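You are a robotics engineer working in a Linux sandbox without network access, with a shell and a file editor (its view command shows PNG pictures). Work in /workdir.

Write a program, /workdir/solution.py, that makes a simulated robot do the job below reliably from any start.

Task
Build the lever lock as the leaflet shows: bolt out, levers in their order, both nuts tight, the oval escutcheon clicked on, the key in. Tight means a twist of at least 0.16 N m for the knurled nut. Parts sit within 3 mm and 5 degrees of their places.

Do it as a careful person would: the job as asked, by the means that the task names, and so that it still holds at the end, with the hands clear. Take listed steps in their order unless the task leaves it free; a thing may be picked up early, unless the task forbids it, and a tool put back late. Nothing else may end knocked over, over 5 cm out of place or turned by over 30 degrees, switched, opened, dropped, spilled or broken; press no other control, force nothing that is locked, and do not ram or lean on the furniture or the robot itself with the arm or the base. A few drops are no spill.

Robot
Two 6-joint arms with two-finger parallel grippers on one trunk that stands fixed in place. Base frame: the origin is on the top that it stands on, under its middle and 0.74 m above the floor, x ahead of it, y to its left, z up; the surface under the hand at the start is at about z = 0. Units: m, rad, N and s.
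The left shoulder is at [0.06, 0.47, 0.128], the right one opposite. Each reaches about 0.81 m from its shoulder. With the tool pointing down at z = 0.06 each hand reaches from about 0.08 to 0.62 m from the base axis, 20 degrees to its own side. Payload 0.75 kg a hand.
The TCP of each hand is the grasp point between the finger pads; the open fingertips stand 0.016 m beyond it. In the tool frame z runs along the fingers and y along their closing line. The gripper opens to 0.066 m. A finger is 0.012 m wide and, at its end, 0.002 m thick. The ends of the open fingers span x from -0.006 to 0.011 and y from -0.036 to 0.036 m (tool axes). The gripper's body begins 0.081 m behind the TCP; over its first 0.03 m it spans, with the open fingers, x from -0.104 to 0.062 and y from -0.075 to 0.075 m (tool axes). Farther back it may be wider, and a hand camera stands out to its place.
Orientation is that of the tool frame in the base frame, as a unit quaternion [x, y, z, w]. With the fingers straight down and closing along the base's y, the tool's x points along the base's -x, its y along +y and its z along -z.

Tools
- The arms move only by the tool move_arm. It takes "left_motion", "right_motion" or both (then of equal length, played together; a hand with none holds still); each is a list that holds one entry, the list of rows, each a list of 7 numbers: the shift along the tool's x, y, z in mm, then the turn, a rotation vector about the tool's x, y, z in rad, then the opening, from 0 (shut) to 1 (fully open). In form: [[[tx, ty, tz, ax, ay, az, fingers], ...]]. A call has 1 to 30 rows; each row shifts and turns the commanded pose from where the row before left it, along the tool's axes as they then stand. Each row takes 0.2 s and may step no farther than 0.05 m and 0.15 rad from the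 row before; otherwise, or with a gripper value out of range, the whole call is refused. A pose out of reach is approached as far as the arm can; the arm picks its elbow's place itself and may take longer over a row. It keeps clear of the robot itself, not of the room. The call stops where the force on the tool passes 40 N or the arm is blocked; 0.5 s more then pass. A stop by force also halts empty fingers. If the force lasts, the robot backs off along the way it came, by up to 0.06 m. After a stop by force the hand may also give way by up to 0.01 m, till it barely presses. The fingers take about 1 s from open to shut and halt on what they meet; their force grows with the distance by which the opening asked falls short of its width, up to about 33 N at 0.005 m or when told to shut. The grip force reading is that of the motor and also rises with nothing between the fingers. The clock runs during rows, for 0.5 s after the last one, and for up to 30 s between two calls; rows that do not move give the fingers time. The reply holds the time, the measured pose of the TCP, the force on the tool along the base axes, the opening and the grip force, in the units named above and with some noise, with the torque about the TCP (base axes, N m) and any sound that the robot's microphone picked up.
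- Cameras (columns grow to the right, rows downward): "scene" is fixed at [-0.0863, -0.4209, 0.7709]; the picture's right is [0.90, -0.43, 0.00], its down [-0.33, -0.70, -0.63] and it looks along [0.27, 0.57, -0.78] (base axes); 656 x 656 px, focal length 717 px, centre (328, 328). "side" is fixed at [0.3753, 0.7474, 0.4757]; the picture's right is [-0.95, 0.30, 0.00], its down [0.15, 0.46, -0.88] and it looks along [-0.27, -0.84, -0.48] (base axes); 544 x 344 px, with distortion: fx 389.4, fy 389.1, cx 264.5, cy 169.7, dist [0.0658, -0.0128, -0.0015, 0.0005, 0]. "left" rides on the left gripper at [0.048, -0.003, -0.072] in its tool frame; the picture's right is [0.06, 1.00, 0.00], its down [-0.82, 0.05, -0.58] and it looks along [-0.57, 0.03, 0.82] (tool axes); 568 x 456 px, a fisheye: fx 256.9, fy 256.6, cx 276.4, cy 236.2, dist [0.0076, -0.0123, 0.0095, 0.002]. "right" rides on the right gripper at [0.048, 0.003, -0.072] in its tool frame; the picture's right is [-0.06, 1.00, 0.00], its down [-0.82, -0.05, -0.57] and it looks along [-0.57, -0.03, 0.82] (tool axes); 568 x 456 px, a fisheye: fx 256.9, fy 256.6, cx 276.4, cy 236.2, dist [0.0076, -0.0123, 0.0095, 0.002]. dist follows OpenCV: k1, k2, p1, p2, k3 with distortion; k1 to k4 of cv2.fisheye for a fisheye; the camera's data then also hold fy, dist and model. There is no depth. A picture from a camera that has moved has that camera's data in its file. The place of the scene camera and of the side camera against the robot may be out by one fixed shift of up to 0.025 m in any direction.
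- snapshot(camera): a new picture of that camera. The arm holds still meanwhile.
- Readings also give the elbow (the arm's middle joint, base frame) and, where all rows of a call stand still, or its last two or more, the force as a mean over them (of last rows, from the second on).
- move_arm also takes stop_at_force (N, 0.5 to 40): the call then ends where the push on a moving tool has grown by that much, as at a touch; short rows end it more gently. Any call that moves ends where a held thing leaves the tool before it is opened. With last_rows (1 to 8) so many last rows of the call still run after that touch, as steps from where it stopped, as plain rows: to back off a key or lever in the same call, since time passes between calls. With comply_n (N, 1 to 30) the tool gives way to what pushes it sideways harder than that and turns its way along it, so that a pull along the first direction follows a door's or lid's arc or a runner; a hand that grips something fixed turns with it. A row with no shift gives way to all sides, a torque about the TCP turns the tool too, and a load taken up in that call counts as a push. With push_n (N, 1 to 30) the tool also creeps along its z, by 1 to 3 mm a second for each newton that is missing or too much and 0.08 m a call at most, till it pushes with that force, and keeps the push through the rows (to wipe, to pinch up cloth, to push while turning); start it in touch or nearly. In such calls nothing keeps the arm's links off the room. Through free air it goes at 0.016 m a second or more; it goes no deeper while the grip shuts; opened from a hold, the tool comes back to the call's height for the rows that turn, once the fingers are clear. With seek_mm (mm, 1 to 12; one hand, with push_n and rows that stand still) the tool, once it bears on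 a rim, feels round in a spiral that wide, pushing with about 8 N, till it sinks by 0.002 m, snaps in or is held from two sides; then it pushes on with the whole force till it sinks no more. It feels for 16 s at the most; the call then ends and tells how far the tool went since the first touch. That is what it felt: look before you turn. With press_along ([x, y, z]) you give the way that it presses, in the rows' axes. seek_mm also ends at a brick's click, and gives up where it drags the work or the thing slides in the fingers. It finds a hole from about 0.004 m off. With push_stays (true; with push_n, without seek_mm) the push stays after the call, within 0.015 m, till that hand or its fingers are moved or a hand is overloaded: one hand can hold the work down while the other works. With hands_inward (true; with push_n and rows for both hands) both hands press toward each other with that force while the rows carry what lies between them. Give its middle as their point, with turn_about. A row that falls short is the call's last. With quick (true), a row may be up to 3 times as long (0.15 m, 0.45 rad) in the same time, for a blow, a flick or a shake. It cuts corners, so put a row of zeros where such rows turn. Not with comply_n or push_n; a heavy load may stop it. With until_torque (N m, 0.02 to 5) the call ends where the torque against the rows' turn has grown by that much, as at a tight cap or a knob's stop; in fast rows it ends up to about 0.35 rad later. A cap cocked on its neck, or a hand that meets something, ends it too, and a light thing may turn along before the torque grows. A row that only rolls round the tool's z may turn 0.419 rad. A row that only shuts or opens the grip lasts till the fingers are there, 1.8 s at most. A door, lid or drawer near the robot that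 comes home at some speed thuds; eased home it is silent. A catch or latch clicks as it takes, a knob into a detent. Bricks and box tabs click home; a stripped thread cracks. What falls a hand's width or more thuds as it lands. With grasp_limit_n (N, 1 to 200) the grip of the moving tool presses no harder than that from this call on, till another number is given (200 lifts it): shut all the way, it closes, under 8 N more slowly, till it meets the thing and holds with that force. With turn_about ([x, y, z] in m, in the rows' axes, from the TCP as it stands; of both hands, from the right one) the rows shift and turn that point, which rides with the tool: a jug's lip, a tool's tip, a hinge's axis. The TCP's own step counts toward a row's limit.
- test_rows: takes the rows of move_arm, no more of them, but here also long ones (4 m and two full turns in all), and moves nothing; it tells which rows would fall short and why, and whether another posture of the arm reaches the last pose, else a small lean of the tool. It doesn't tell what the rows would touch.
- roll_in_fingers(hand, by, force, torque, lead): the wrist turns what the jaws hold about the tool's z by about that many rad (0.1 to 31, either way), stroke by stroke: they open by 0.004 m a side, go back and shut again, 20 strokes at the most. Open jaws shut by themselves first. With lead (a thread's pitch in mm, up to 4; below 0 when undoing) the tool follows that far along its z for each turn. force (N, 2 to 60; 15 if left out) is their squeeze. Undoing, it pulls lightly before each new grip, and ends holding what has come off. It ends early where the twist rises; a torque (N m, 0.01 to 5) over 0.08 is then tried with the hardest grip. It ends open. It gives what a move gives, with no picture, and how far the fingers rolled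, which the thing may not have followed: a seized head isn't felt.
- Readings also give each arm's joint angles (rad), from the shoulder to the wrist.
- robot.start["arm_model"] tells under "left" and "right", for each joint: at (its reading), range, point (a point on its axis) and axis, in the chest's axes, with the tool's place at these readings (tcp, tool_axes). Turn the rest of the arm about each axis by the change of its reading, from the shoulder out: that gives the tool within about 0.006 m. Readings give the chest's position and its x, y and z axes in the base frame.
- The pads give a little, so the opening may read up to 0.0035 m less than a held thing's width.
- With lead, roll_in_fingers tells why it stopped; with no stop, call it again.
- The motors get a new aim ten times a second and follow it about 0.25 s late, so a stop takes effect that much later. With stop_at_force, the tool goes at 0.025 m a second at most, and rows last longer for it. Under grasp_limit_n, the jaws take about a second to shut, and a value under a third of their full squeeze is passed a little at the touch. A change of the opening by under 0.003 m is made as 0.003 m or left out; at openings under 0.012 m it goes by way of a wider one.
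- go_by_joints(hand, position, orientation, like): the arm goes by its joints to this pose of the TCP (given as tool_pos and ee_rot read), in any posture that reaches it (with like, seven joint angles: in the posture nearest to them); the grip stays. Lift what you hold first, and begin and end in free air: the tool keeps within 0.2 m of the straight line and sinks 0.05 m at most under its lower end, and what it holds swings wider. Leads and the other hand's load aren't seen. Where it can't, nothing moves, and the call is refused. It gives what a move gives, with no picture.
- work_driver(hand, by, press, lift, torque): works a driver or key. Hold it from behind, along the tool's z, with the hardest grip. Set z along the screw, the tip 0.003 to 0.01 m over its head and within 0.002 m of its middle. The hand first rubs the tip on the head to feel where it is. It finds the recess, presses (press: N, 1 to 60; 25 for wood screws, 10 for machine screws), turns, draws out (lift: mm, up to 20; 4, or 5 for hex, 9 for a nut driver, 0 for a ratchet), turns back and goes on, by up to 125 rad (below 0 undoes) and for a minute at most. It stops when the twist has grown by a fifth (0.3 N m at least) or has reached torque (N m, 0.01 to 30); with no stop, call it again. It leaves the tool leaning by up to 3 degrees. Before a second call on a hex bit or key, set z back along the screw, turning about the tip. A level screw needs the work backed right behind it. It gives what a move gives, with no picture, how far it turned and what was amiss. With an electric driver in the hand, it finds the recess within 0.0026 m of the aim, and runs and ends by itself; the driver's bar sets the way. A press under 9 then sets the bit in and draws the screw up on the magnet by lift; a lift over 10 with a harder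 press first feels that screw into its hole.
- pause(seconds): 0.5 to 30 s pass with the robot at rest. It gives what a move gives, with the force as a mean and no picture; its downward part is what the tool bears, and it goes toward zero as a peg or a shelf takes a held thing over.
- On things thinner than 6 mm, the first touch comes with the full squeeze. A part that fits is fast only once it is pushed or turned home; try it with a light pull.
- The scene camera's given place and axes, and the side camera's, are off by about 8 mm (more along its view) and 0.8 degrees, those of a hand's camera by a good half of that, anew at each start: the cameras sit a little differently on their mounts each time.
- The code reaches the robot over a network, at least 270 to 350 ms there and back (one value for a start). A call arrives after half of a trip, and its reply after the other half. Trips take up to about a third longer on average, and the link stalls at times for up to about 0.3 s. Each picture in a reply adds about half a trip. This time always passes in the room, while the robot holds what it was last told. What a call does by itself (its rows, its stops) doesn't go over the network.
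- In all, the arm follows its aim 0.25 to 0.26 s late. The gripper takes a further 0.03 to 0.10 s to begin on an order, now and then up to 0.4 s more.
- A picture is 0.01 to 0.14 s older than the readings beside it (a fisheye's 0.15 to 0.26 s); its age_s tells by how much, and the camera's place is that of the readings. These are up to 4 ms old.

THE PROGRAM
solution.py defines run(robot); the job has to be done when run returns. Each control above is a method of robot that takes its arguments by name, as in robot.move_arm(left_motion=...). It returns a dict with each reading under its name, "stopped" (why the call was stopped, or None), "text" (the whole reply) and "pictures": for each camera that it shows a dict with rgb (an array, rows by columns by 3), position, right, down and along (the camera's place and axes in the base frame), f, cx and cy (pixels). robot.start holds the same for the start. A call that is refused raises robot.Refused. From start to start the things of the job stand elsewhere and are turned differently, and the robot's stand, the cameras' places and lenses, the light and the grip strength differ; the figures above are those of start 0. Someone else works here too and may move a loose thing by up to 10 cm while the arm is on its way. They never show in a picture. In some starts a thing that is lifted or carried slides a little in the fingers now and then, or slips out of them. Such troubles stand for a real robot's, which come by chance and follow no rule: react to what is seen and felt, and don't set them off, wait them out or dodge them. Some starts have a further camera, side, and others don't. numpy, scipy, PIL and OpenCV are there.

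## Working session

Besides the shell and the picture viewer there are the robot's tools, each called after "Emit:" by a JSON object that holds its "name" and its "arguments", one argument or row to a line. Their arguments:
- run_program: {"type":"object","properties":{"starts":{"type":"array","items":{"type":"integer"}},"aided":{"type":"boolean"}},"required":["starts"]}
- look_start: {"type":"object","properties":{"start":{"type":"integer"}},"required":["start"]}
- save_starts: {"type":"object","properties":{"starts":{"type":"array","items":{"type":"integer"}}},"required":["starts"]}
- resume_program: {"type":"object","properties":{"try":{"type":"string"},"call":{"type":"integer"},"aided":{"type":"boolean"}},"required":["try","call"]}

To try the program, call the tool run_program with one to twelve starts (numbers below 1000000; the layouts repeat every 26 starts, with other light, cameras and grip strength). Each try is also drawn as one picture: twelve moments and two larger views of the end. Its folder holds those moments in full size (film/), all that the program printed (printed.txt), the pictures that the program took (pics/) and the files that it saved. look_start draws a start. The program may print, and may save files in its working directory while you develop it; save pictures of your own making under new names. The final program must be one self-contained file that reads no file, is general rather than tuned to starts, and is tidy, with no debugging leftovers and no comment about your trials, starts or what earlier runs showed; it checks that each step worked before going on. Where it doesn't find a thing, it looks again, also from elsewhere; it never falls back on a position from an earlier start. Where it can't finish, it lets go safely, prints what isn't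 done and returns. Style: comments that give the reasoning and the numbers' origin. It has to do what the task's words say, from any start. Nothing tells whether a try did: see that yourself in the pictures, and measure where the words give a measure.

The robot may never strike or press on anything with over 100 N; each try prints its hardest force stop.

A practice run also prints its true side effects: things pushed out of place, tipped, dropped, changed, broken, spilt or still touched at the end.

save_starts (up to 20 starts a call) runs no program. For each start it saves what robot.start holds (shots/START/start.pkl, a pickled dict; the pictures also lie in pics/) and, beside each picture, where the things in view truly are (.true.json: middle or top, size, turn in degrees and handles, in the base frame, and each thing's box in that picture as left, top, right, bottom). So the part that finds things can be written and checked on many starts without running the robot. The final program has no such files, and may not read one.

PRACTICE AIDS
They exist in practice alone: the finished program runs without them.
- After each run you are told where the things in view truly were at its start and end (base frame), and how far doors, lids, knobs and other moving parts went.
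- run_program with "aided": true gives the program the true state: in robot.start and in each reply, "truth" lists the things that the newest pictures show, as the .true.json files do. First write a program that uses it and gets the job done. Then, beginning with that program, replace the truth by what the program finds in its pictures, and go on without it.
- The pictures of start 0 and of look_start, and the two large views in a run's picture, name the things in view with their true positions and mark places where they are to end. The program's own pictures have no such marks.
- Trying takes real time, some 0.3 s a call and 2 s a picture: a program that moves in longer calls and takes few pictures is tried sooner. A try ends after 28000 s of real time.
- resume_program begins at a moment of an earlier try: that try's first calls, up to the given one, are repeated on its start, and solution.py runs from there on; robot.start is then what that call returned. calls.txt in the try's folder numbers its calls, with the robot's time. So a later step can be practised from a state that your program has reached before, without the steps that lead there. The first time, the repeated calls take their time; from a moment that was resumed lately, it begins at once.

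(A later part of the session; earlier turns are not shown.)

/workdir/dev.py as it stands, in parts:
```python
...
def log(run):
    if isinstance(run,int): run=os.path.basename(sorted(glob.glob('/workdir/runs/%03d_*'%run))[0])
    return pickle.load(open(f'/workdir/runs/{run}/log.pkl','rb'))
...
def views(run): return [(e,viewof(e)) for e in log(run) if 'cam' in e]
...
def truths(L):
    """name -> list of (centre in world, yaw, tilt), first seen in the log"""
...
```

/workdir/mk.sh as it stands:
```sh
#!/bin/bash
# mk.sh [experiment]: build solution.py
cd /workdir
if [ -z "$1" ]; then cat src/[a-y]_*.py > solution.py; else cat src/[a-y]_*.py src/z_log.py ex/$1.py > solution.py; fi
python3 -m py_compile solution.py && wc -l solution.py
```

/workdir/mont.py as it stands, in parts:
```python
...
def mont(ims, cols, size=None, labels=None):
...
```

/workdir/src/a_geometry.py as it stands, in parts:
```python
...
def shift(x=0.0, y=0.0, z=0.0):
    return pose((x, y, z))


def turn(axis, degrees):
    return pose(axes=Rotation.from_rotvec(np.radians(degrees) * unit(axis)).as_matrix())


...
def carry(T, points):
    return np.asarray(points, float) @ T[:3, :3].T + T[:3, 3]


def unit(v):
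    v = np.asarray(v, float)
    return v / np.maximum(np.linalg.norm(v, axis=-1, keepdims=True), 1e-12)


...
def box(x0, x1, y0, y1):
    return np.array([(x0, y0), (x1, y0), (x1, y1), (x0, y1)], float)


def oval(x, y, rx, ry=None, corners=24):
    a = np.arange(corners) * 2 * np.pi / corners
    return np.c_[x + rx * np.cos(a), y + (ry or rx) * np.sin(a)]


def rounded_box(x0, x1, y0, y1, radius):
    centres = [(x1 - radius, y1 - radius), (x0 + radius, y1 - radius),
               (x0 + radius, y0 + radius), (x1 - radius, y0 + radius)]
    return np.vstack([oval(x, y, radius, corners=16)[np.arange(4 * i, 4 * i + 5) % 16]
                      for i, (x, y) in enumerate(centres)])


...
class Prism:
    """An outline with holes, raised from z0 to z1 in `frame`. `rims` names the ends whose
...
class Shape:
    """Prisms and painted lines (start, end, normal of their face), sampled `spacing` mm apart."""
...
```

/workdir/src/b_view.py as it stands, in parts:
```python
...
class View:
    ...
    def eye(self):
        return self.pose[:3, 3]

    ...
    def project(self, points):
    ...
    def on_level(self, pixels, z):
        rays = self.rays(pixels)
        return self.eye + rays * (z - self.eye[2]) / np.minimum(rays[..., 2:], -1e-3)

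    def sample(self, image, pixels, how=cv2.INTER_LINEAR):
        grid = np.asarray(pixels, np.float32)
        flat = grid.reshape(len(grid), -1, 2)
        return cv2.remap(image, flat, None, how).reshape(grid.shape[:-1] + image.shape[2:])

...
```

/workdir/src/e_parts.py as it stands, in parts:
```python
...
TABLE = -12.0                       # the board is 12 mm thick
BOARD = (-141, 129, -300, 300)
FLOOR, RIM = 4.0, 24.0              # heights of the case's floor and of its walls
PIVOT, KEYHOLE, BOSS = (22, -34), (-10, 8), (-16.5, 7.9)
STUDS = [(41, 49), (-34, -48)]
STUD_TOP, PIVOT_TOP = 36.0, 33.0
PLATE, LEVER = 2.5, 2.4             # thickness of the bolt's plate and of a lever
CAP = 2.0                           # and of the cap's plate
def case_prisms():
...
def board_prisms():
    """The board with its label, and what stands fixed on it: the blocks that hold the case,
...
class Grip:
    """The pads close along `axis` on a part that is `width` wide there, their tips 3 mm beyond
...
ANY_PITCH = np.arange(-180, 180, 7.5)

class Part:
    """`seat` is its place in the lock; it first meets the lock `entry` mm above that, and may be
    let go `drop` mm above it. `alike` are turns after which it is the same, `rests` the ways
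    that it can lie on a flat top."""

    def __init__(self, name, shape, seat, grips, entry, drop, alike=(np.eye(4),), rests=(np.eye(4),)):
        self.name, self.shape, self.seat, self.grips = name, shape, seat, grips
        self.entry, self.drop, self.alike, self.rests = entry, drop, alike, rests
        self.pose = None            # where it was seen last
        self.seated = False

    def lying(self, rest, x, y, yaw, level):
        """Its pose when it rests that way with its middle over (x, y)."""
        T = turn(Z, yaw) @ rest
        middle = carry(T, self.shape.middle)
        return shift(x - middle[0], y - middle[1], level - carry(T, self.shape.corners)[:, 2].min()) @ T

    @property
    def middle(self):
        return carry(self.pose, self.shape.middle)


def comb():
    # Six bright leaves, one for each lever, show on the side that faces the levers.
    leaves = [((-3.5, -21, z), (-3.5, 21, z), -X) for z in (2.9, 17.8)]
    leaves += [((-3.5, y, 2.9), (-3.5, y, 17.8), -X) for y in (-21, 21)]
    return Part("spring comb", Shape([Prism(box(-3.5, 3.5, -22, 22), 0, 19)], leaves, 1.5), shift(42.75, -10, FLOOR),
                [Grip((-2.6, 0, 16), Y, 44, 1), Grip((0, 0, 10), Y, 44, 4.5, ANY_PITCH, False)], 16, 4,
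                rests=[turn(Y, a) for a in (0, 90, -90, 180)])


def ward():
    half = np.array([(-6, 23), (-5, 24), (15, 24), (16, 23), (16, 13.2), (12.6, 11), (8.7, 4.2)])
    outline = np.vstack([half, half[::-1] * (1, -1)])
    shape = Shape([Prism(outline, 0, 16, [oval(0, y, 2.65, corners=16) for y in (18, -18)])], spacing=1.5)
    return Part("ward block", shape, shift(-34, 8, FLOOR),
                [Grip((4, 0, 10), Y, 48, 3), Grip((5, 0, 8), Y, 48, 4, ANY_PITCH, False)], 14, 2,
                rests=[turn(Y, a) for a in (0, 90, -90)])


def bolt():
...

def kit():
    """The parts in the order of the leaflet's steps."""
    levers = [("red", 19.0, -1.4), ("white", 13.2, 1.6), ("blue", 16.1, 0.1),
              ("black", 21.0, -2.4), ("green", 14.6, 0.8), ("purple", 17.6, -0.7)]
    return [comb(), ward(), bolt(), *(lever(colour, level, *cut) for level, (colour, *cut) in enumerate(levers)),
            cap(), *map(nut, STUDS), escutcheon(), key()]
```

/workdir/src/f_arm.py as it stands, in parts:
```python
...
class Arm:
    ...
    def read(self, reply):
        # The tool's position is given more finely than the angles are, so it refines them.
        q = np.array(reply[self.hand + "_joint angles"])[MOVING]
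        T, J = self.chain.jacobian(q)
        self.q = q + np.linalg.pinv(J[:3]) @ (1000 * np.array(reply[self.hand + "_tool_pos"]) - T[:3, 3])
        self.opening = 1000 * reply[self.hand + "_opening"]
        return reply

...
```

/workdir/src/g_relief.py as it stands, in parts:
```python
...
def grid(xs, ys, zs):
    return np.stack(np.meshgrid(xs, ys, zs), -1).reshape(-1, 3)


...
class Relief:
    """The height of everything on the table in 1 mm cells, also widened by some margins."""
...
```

View /workdir/v/a.png

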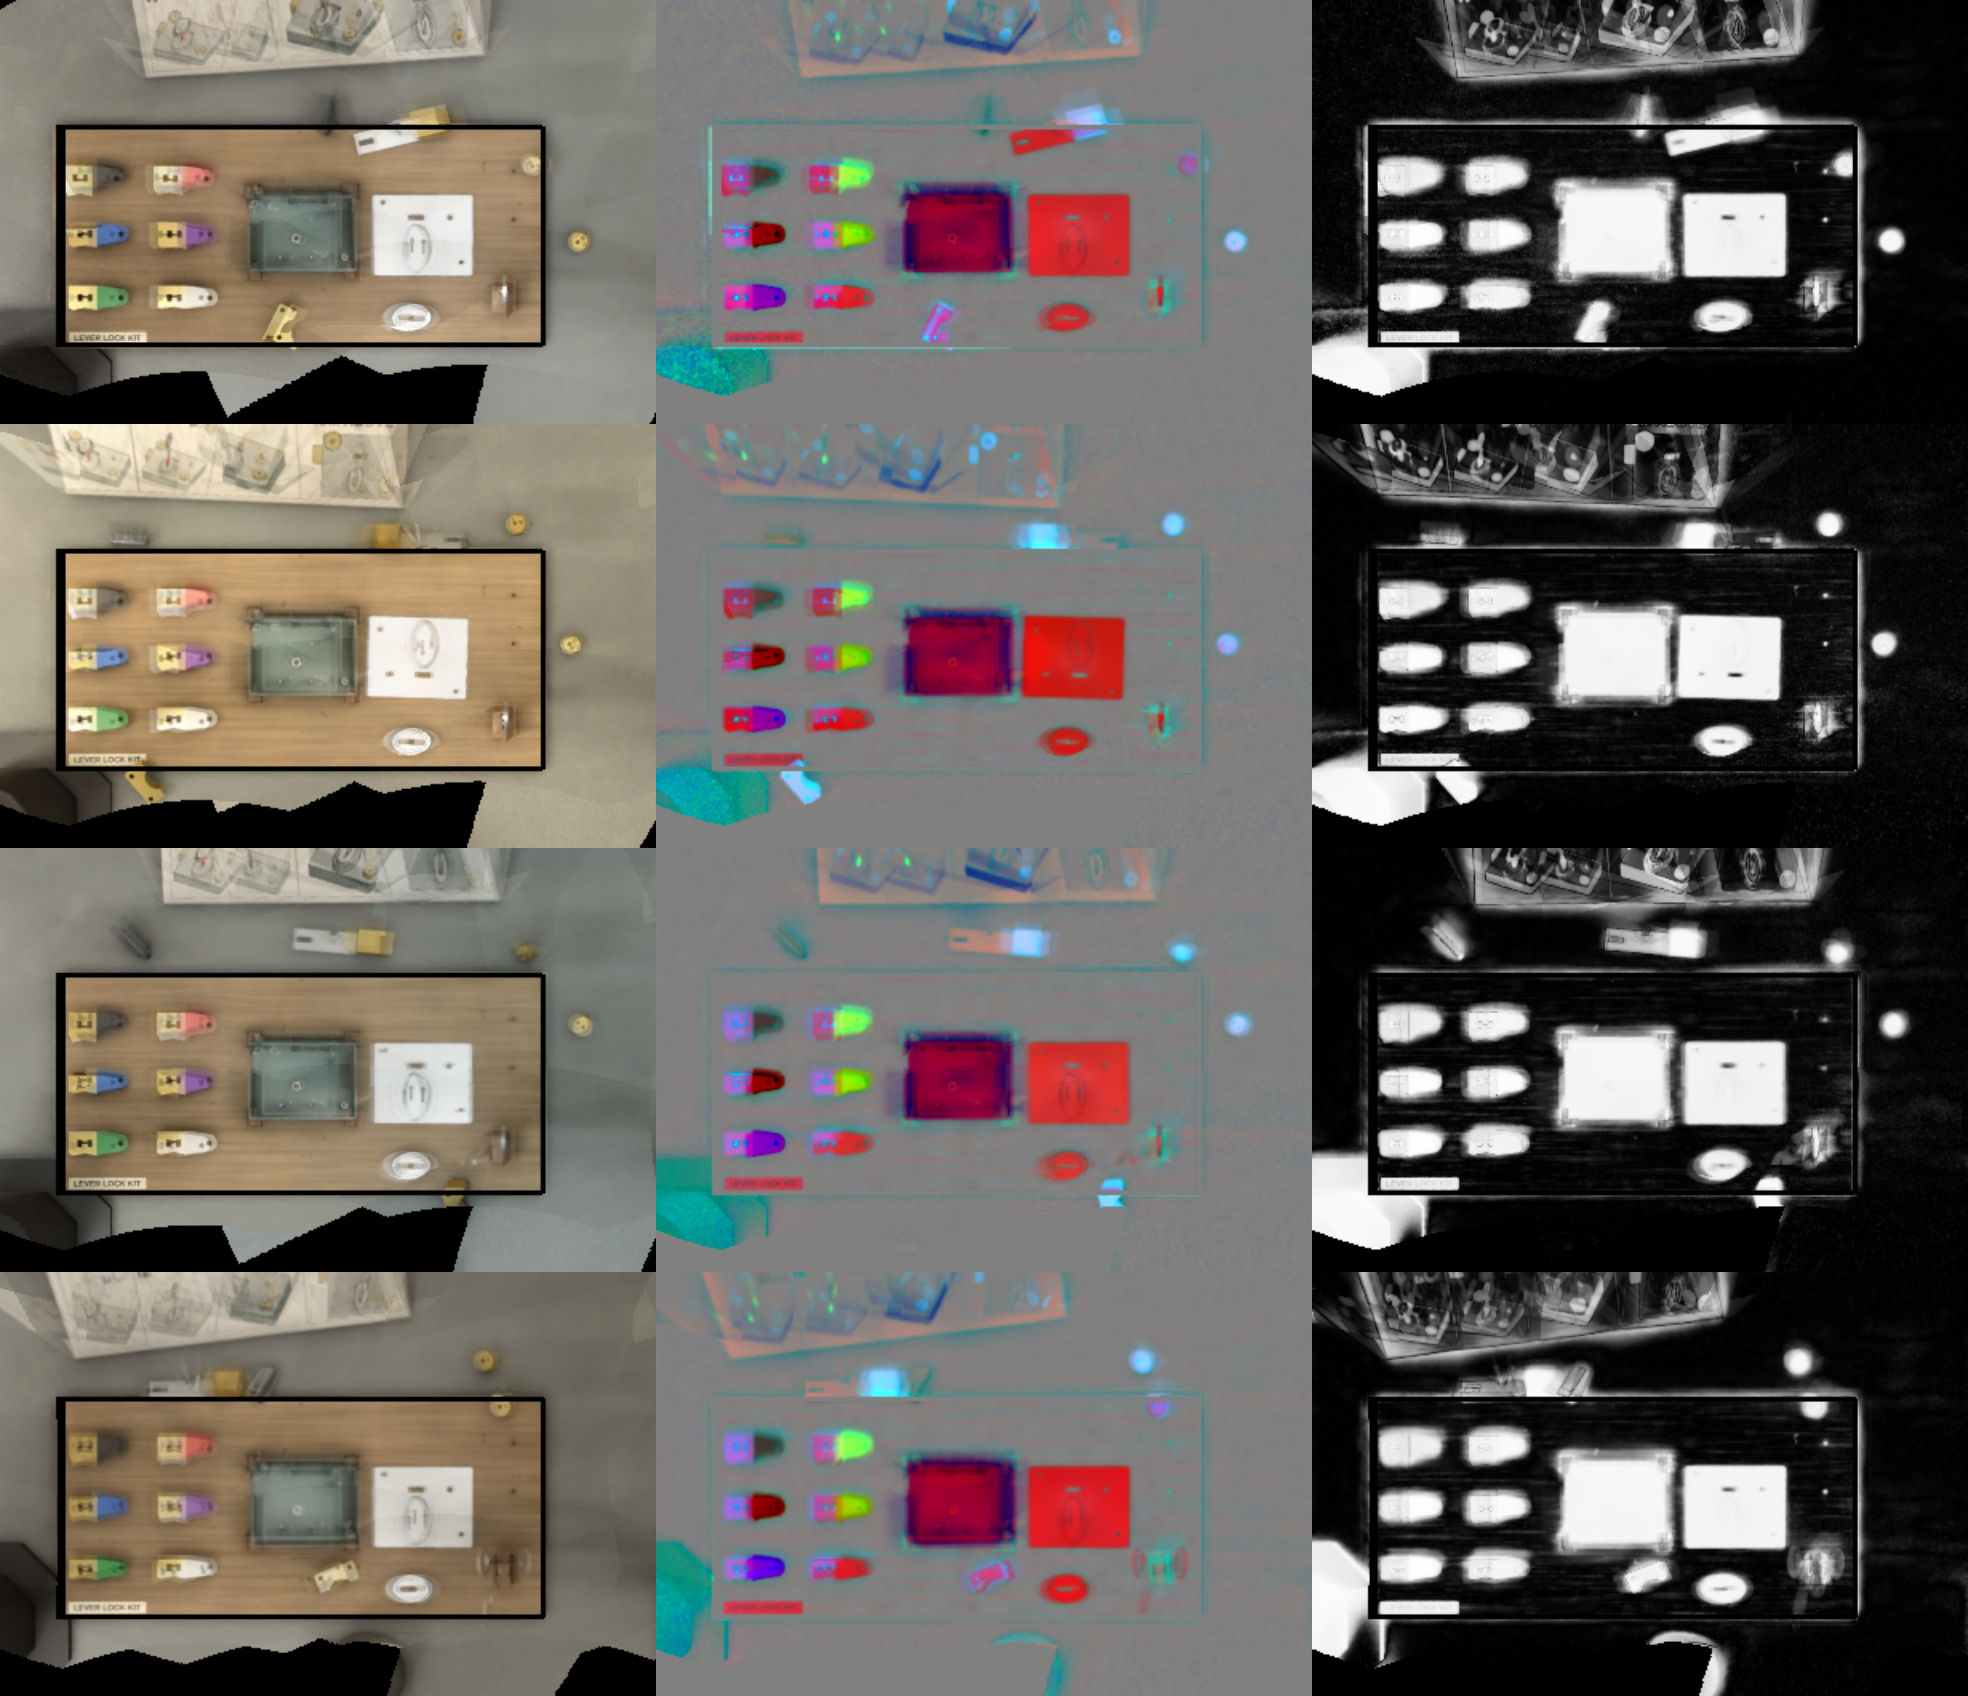

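```bash
cd /workdir && git init -q 2>/dev/null; git add src ex dev.py mk.sh >/dev/null 2>&1; git commit -qm "before search" 2>/dev/null; git mv src/j_handling.py src/k_handling.py; git mv src/i_planning.py src/j_planning.py; git mv src/h_scene.py src/i_scene.py
python3 - <<'EOF'
s=open('/workdir/src/e_parts.py').read()
s=s.replace("FLOOR, RIM = 4.0, 24.0 ","FLOOR, RIM = 3.0, 24.0 ").replace("PLATE, LEVER = 2.5, 2.4 ","PLATE, LEVER = 3.0, 2.5 ")
a=s.index("class Part:"); b=s.index("def kit():")
s=s[:a]+'''class Part:
    """`seat` is its place in the lock; it first meets the lock `entry` mm above that, and may be
    let go `drop` mm above it. It shows its `colour` round the point `mark`. `alike` are moves
    after which it is the same, `rests` the ways that it can lie on a flat top."""

    def __init__(self, name, shape, colour, seat, grips, entry, drop, mark=None, alike=(), rests=()):
        self.name, self.shape, self.colour, self.seat = name, shape, colour, seat
        self.grips, self.entry, self.drop = grips, entry, drop
        self.mark = shape.middle if mark is None else np.array(mark, float)
        self.alike, self.rests = [np.eye(4), *alike], [np.eye(4), *rests]
        self.pose = None            # where it was seen last
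        self.seated = False

    def lying(self, turned, spot, level):
        """Its pose when it is turned that way, with its mark over the spot, on a top at that level."""
        x, y, _ = carry(turned, self.mark)
        return shift(spot[0] - x, spot[1] - y, level - carry(turned, self.shape.corners)[:, 2].min()) @ turned

    @property
    def middle(self):
        return carry(self.pose, self.shape.middle)


def comb():
    # Six bright leaves, one for each lever, show on both sides and leave a dark strip below.
    corners = [(-21, 3), (21, 3), (21, 18), (-21, 18)]
    leaves = [((3.6 * side, *a), (3.6 * side, *b), side * X)
              for side in (1, -1) for a, b in zip(corners, np.roll(corners, 1, 0))]
    return Part("spring comb", Shape([Prism(box(-3.5, 3.5, -22, 22), 0, 19)], leaves, 1.5), "steel",
                shift(42.75, -10, FLOOR), [Grip((-2.6, 0, 16), Y, 44, 1), Grip((0, 0, 10), Y, 44, 4.5, ANY_PITCH, False)],
                16, 4, alike=[turn(Z, 180)], rests=[turn(Y, 90), turn(Y, 180)])


def ward():
    half = np.array([(-6, 23), (-5, 24), (15, 24), (16, 23), (16, 13.2), (12.6, 11), (8.7, 4.2)])
    outline = np.vstack([half, half[::-1] * (1, -1)])
    shape = Shape([Prism(outline, 0, 16, [oval(0, y, 2.65, corners=16) for y in (18, -18)])], spacing=1.5)
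    return Part("ward block", shape, "brass", shift(-34, 8, FLOOR),
                [Grip((4, 0, 10), Y, 48, 3), Grip((5, 0, 8), Y, 48, 4, ANY_PITCH, False)], 15, 2,
                rests=[turn(Y, 90), turn(Y, -90)])


def bolt():
    plate = [(12.75, -6.7), (12.75, 70), (-12.75, 70), (-12.75, 43), (-7.9, 43), (-7.9, 35), (-12.75, 35), (-12.75, -6.7)]
    shape = Shape([Prism(plate, 0, PLATE, [box(-3.4, 3.4, -3.3, 14)], rims="t"), Prism(box(-13, 13, 70, 110), 0, 16),
                   Prism(box(-2.2, 2.2, 45.8, 50.2), PLATE, 26, rims="ts")], spacing=1.5)
    return Part("bolt", shape, "brass", shift(*PIVOT, FLOOR),
                [Grip((0, 90, 9), Y, 40, 3), Grip((0, 105, 11), X, 26, 2),
                 Grip((0, 90, 9), Y, 40, 3, ANY_PITCH, False), Grip((0, 85, 8), X, 26, 4, (-30, -15, 0, 15, 30), False)],
                PIVOT_TOP - FLOOR, 2, (0, 90, 8), rests=[turn(Y, 90), turn(Y, -90)])


def lever(colour, level, belly, slot):
    """The levers differ in how far their belly stands out and in where the gate's slot is."""
    outline = [(14, 20), (14, 61), (-12, 61), (-belly, 56), (2.9 - belly, 42), (-belly, 28), (-12, 20),
               (-9.1, -4), (-4, -9), (4, -9), (10, -4)]
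    gate = [(side * x + (slot if x < 2 else 0), y) for side in (1, -1) for x, y in
            [(4.3, 33.1), (4.3, 38.8), (1.6, 38.8), (1.6, 45.1), (4.3, 45.1), (4.3, 51)][::side]]
    shape = Shape([Prism(outline, 0, LEVER, [oval(0, 0, 3.3), gate], rims="t")],
                  [((14, 27.8, LEVER), (-belly, 27.8, LEVER), Z)], 1.5)
    height = FLOOR + PLATE + level * LEVER
    return Part(colour + " lever", shape, colour, shift(*PIVOT, height),
                [Grip(((14 - belly) / 2, 56, 1.2), X, 14 + belly, 2.3)], PIVOT_TOP - height, 6, (0, 13, LEVER))


def cap():
    a = np.radians(np.linspace(-140, 140, 17))
    keyhole = np.vstack([3.1 * np.c_[np.cos(a), np.sin(a)], [(-2.6, 1.85), (-14.8, 1.85), (-14.8, -1.85), (-2.6, -1.85)]])
    holes = [oval(*stud, 2.9) for stud in STUDS] + [oval(*PIVOT, 3.7), box(18.6, 25.5, -1.9, 17.9)]
    shape = Shape([Prism(rounded_box(-50, 50, -62, 62, 3), 0, CAP, holes, rims="t"),
                   Prism(oval(*BOSS, 31.4, 18.9, 32), CAP, 13, [keyhole + KEYHOLE]),
                   Prism(oval(*BOSS, 31.4, 18.9, 32), 13, 15, [oval(*BOSS, 29, 17.2, 32)], rims="t")])
    return Part("cap", shape, "white", shift(z=RIM), [Grip((*BOSS, 8), Y, 37.8, 3)], STUD_TOP - RIM, 1, (0, 0, CAP))


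def nut(stud):
    hole = [oval(0, 0, 2.7, corners=16)]
    shape = Shape([Prism(oval(0, 0, 11.7), 5, 14, hole), Prism(oval(0, 0, 5.5, corners=16), 0, 5, hole)], spacing=1.5)
    # The final grip has the nut on the tool's own axis, about which the wrist will turn it.
    return Part("nut", shape, "brass", shift(*stud, RIM + CAP),
                [Grip((0, 0, 9.5), Y, 23.4, 1.5, pad=0), Grip((0, 0, 9.5), Y, 23.4, 3, ANY_PITCH, False)],
                STUD_TOP - RIM - CAP, 0, alike=[turn(Z, a) for a in range(15, 360, 15)], rests=[turn(Y, 90), turn(Y, 180)])


def escutcheon():
    shape = Shape([Prism(oval(0, 0, 28, 16.5, 32), 0, 1.2, [rounded_box(-10, 10, -3.7, 3.7, 2.5)], rims=""),
                   Prism(oval(0, 0, 28, 16.5, 32), 0, 1.2, [oval(0, 0, 20, 10)], rims="t"),
                   Prism(oval(0, 0, 22, 10.8, 32), 1.2, 3, [rounded_box(-10, 10, -3.7, 3.7, 2.5)], rims="t")], spacing=1.5)
    return Part("escutcheon", shape, "white", shift(*BOSS, RIM + 13), [Grip((0, 0, 1.5), Y, 33, 1.5)], 3, 5,
                alike=[turn(Z, 180)])


def key():
    shape = Shape([Prism(oval(0, 0, 2.5, corners=16), 0, 57, rims="s"),
                   Prism(oval(0, 70, 14, corners=32), -2.2, 2.2, [oval(0, 70, 7)], turn(X, 90)),
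                   Prism(box(-14, -2, -1.3, 1.3), 5, 20)], spacing=1.5)
    return Part("key", shape, "steel", shift(*KEYHOLE, FLOOR), [Grip((0, 0, 68), X, 28, 1, (0, 15, -15, 25, -25, 35, -35))],
                RIM + 16 - FLOOR, 3, (0, 0, 60), rests=[turn(X, 90), turn(X, -90)])


'''+s[b:]
open('/workdir/src/e_parts.py','w').write(s)
EOF
cat > src/h_search.py <<'EOF'

# --------------------------------------------------------------------------------------
# Searching: what stands out from the bare board and table, and which part lies there how
# --------------------------------------------------------------------------------------

def beyond_board(points):
    x, y = points[..., 0], points[..., 1]
    return np.maximum.reduce([BOARD[0] - x, x - BOARD[1], BOARD[2] - y, y - BOARD[3]])


# Places all over the work area, 2 mm apart, at half the height of a part that lies there.
SPOTS = grid(np.arange(-240, 290, 2.0), np.arange(-440, 380, 2.0), [6]).reshape(410, 265, 3)
SPOTS[..., 2] += TABLE * (beyond_board(SPOTS) > 0)

# Colours as logarithms of brightness, red / green and green / blue, against the grey table.
WOOD = np.array([0.05, 0.28, 0.32])


def silhouette(view, things):
    covered = np.zeros_like(view.free)
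    for shape, T in things:
        for prism in shape.prisms:
            pixels = np.round(16 * np.clip(view.project(carry(T, prism.corners)), -999, 1999)).astype(np.int32)
            n = len(pixels) // 2
            for face in [pixels[n:]] + [pixels[[i, (i + 1) % n, (i + 1) % n + n, i + n]] for i in range(n)]:
                cv2.fillPoly(covered, [face], 1, shift=4)
    return covered


def widen(mask, pixels):
    return cv2.dilate(mask, cv2.getStructuringElement(cv2.MORPH_ELLIPSE, (2 * pixels + 1,) * 2))


class Foreground:
    """For each pixel of a view: its colour, how much it stands out from the bare ground
    (0 to 1), and whether it shows a place at which a loose part could be."""

    def __init__(self, view, ground):
        self.view = view
        height, width = view.free.shape
        pixels = grid(np.arange(width), np.arange(height), [0]).reshape(height, width, 3)[..., :2]
        upper, lower = (view.on_level(pixels, z) for z in (0, TABLE))
        board = beyond_board(upper) < 0
        near = (view.free > 0) & (np.linalg.norm(lower - view.eye, axis=2) < 2.2 * (view.eye[2] - TABLE))
        cells = np.clip(lower[..., :2] - Relief.CORNER, 0, (859, 1239)).astype(int)
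        self.open = near & (board | (ground[cells[..., 1], cells[..., 0]] == TABLE))
        light = np.log(view.smoothed + 8)
        colour = np.dstack([light.mean(2), light[..., 0] - light[..., 1], light[..., 1] - light[..., 2]])
        surfaces = [(self.open & board, WOOD), (self.open & ~board & (beyond_board(lower) > 0), 0 * WOOD)]
        most, own = max(surfaces, key=lambda surface: surface[0].sum())
        self.colour = colour = colour - (np.median(colour[most], axis=0) - own).astype(np.float32)
        differences = []
        for surface, bare in surfaces:
            bare = np.median(colour[surface], axis=0) if surface.sum() > 3000 else bare
            # Shadows are soft, so the bare ground's colour is the local mean of what is like it.
            for limits in ((0.5, 0.08, 0.12), (0.2, 0.05, 0.07), (0.12, 0.04, 0.05)):
                like = (surface & (np.abs(colour - bare) < limits).all(2))[..., None].astype(np.float32)
                total, count = (cv2.blur(cv2.blur(image, (35, 35)), (35, 35)) for image in (colour * like, like))
                bare = (total + 0.01 * bare) / (count[..., None] + 0.01)
            differences.append((((colour - bare) / (0.25, 0.06, 0.08)) ** 2).sum(2))
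        # Along the board's edge, either ground will do, and so will the wood of its dark side.
        side = (((colour - WOOD) / (1.5, 0.1, 0.12)) ** 2).sum(2) + 9 * (colour[..., 0] > WOOD[0] + 0.15)
        edge = (beyond_board(upper) > -4) & (np.minimum(beyond_board(upper), beyond_board(lower)) < 4)
        difference = np.where(edge, np.minimum.reduce([*differences, side]), np.where(board, *differences))
        self.stands_out = (difference ** 2 / (difference ** 2 + 1)).astype(np.float32)


def top_view(foregrounds, things):
    """The foregrounds laid together over SPOTS, without the things that are known: how much
    each spot stands out, and its colour."""
    total, colour, count = 0, 0, 1e-3
    for foreground in foregrounds:
        view = foreground.view
        unknown = (foreground.open & (widen(silhouette(view, things), 2) == 0)).astype(np.float32)
        pixels = view.project(SPOTS)
        weight = view.sample(unknown, pixels) * unit(view.eye - SPOTS)[..., 2] ** 3
        total = total + weight * view.sample(foreground.stands_out, pixels)
        colour = colour + weight[..., None] * view.sample(foreground.colour, pixels)
        count = count + weight
    return total / (count + 0.05), colour / count[..., None]
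EOF
cat > t.py <<'EOF'
from dev import *
import time
def ground_of(L):
    T=truths(L); g=np.full(Relief.CELLS.shape[:2],TABLE,np.float32)
    return g
ims=[]
for run in sys.argv[1:]:
    L=log(run); t=time.time()
    F=[Foreground(v,ground_of(L)) for e,v in views(run) if 'close' not in e]
    print(time.time()-t)
    so,col=top_view(F,[(Shape(case_prisms()+board_prisms()[1:]),np.eye(4))])
    T=truths(L)
    def at(P,r=3):
        i=np.round((P[:2]-SPOTS[0,0,:2])/2).astype(int); return np.median(col[i[1]-r:i[1]+r+1,i[0]-r:i[0]+r+1].reshape(-1,3),axis=0)
    print(run,'wood',at(np.array([-40,90.])),'table',at(np.array([100,-380.])),*[f"{c} {at(T[c+'-tipped lever'][0][0]+(0,-13,0),2)}" for c in 'red white blue black green purple'.split()],'cap',at(T['lock cap'][0][0]),'ward',at(T['ward block'][0][0]),'nut',at(T['knurled nut'][0][0]))
    ims+=[np.clip(128+col*(120,250,250),0,255).astype(np.uint8)[...,::-1], cv2.cvtColor((255*so).astype(np.uint8),cv2.COLOR_GRAY2BGR)]
ims=[cv2.resize(np.ascontiguousarray(i.transpose(1,0,2)[::-1,::-1]),None,fx=1.2,fy=1.2) for i in ims]
cv2.imwrite('v/a.png',mont(ims,4))
EOF
python3 t.py 014_start29 014_start30 014_start21 013_start1 014_start6 014_start13 014_start18 014_start20
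```

```text
2.418454885482788
014_start29 wood [0.   0.29 0.34] table [-0.02  0.01  0.01] red [0. 0. 0.] white [0. 0. 0.] blue [0. 0. 0.] black [0. 0. 0.] green [0. 0. 0.] purple [0. 0. 0.] cap [ 0.55  0.03 -0.01] ward [0.46 0.19 0.46] nut [0.23 0.1  0.3 ]
2.26865553855896
014_start30 wood [-0.02  0.29  0.34] table [-0.01  0.01  0.01] red [0. 0. 0.] white [0. 0. 0.] blue [0. 0. 0.] black [0. 0. 0.] green [0. 0. 0.] purple [0. 0. 0.] cap [ 0.5   0.01 -0.06] ward [-0.07  0.26  0.56] nut [0.14 0.08 0.35]
2.359381675720215
014_start21 wood [-0.03  0.29  0.34] table [-0.03  0.01  0.01] red [0. 0. 0.] white [0. 0. 0.] blue [0. 0. 0.] black [0. 0. 0.] green [0. 0. 0.] purple [0. 0. 0.] cap [0.42 0.06 0.03] ward [-0.15  0.15  0.42] nut [-0.46  0.16  0.49]
3.3779468536376953
013_start1 wood [0.06 0.29 0.33] table [-0.05  0.    0.  ] red [0. 0. 0.] white [0. 0. 0.] blue [0. 0. 0.] black [0. 0. 0.] green [0. 0. 0.] purple [0. 0. 0.] cap [0.59 0.05 0.01] ward [0.51 0.17 0.33] nut [0.16 0.15 0.44]
2.4637467861175537
014_start6 wood [0.07 0.28 0.31] table [-0.02  0.    0.  ] red [0. 0. 0.] white [0. 0. 0.] blue [0. 0. 0.] black [0. 0. 0.] green [0. 0. 0.] purple [0. 0. 0.] cap [ 0.43  0.03 -0.  ] ward [0.39 0.14 0.35] nut [-0.51  0.15  0.45]
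2.7142691612243652
014_start13 wood [0.05 0.29 0.33] table [-0.06 -0.    0.01] red [0. 0. 0.] white [0. 0. 0.] blue [0. 0. 0.] black [0. 0. 0.] green [0. 0. 0.] purple [0. 0. 0.] cap [ 0.59  0.03 -0.03] ward [0.74 0.13 0.07] nut [0.16 0.16 0.44]
2.203639030456543
014_start18 wood [-0.04  0.29  0.33] table [-0.04  0.01  0.01] red [0. 0. 0.] white [0. 0. 0.] blue [0. 0. 0.] black [0. 0. 0.] green [0. 0. 0.] purple [0. 0. 0.] cap [ 0.44  0.01 -0.04] ward [-0.15  0.24  0.53] nut [0.22 0.07 0.23]
2.0492284297943115
014_start20 wood [0.05 0.29 0.33] table [-0.04  0.01  0.01] red [0. 0. 0.] white [0. 0. 0.] blue [0. 0. 0.] black [0. 0. 0.] green [0. 0. 0.] purple [0. 0. 0.] cap [ 0.47  0.02 -0.  ] ward [-0.19  0.26  0.55] nut [0.22 0.08 0.27]bash: git: command not found
bash: git: command not found
bash: git: command not found
```

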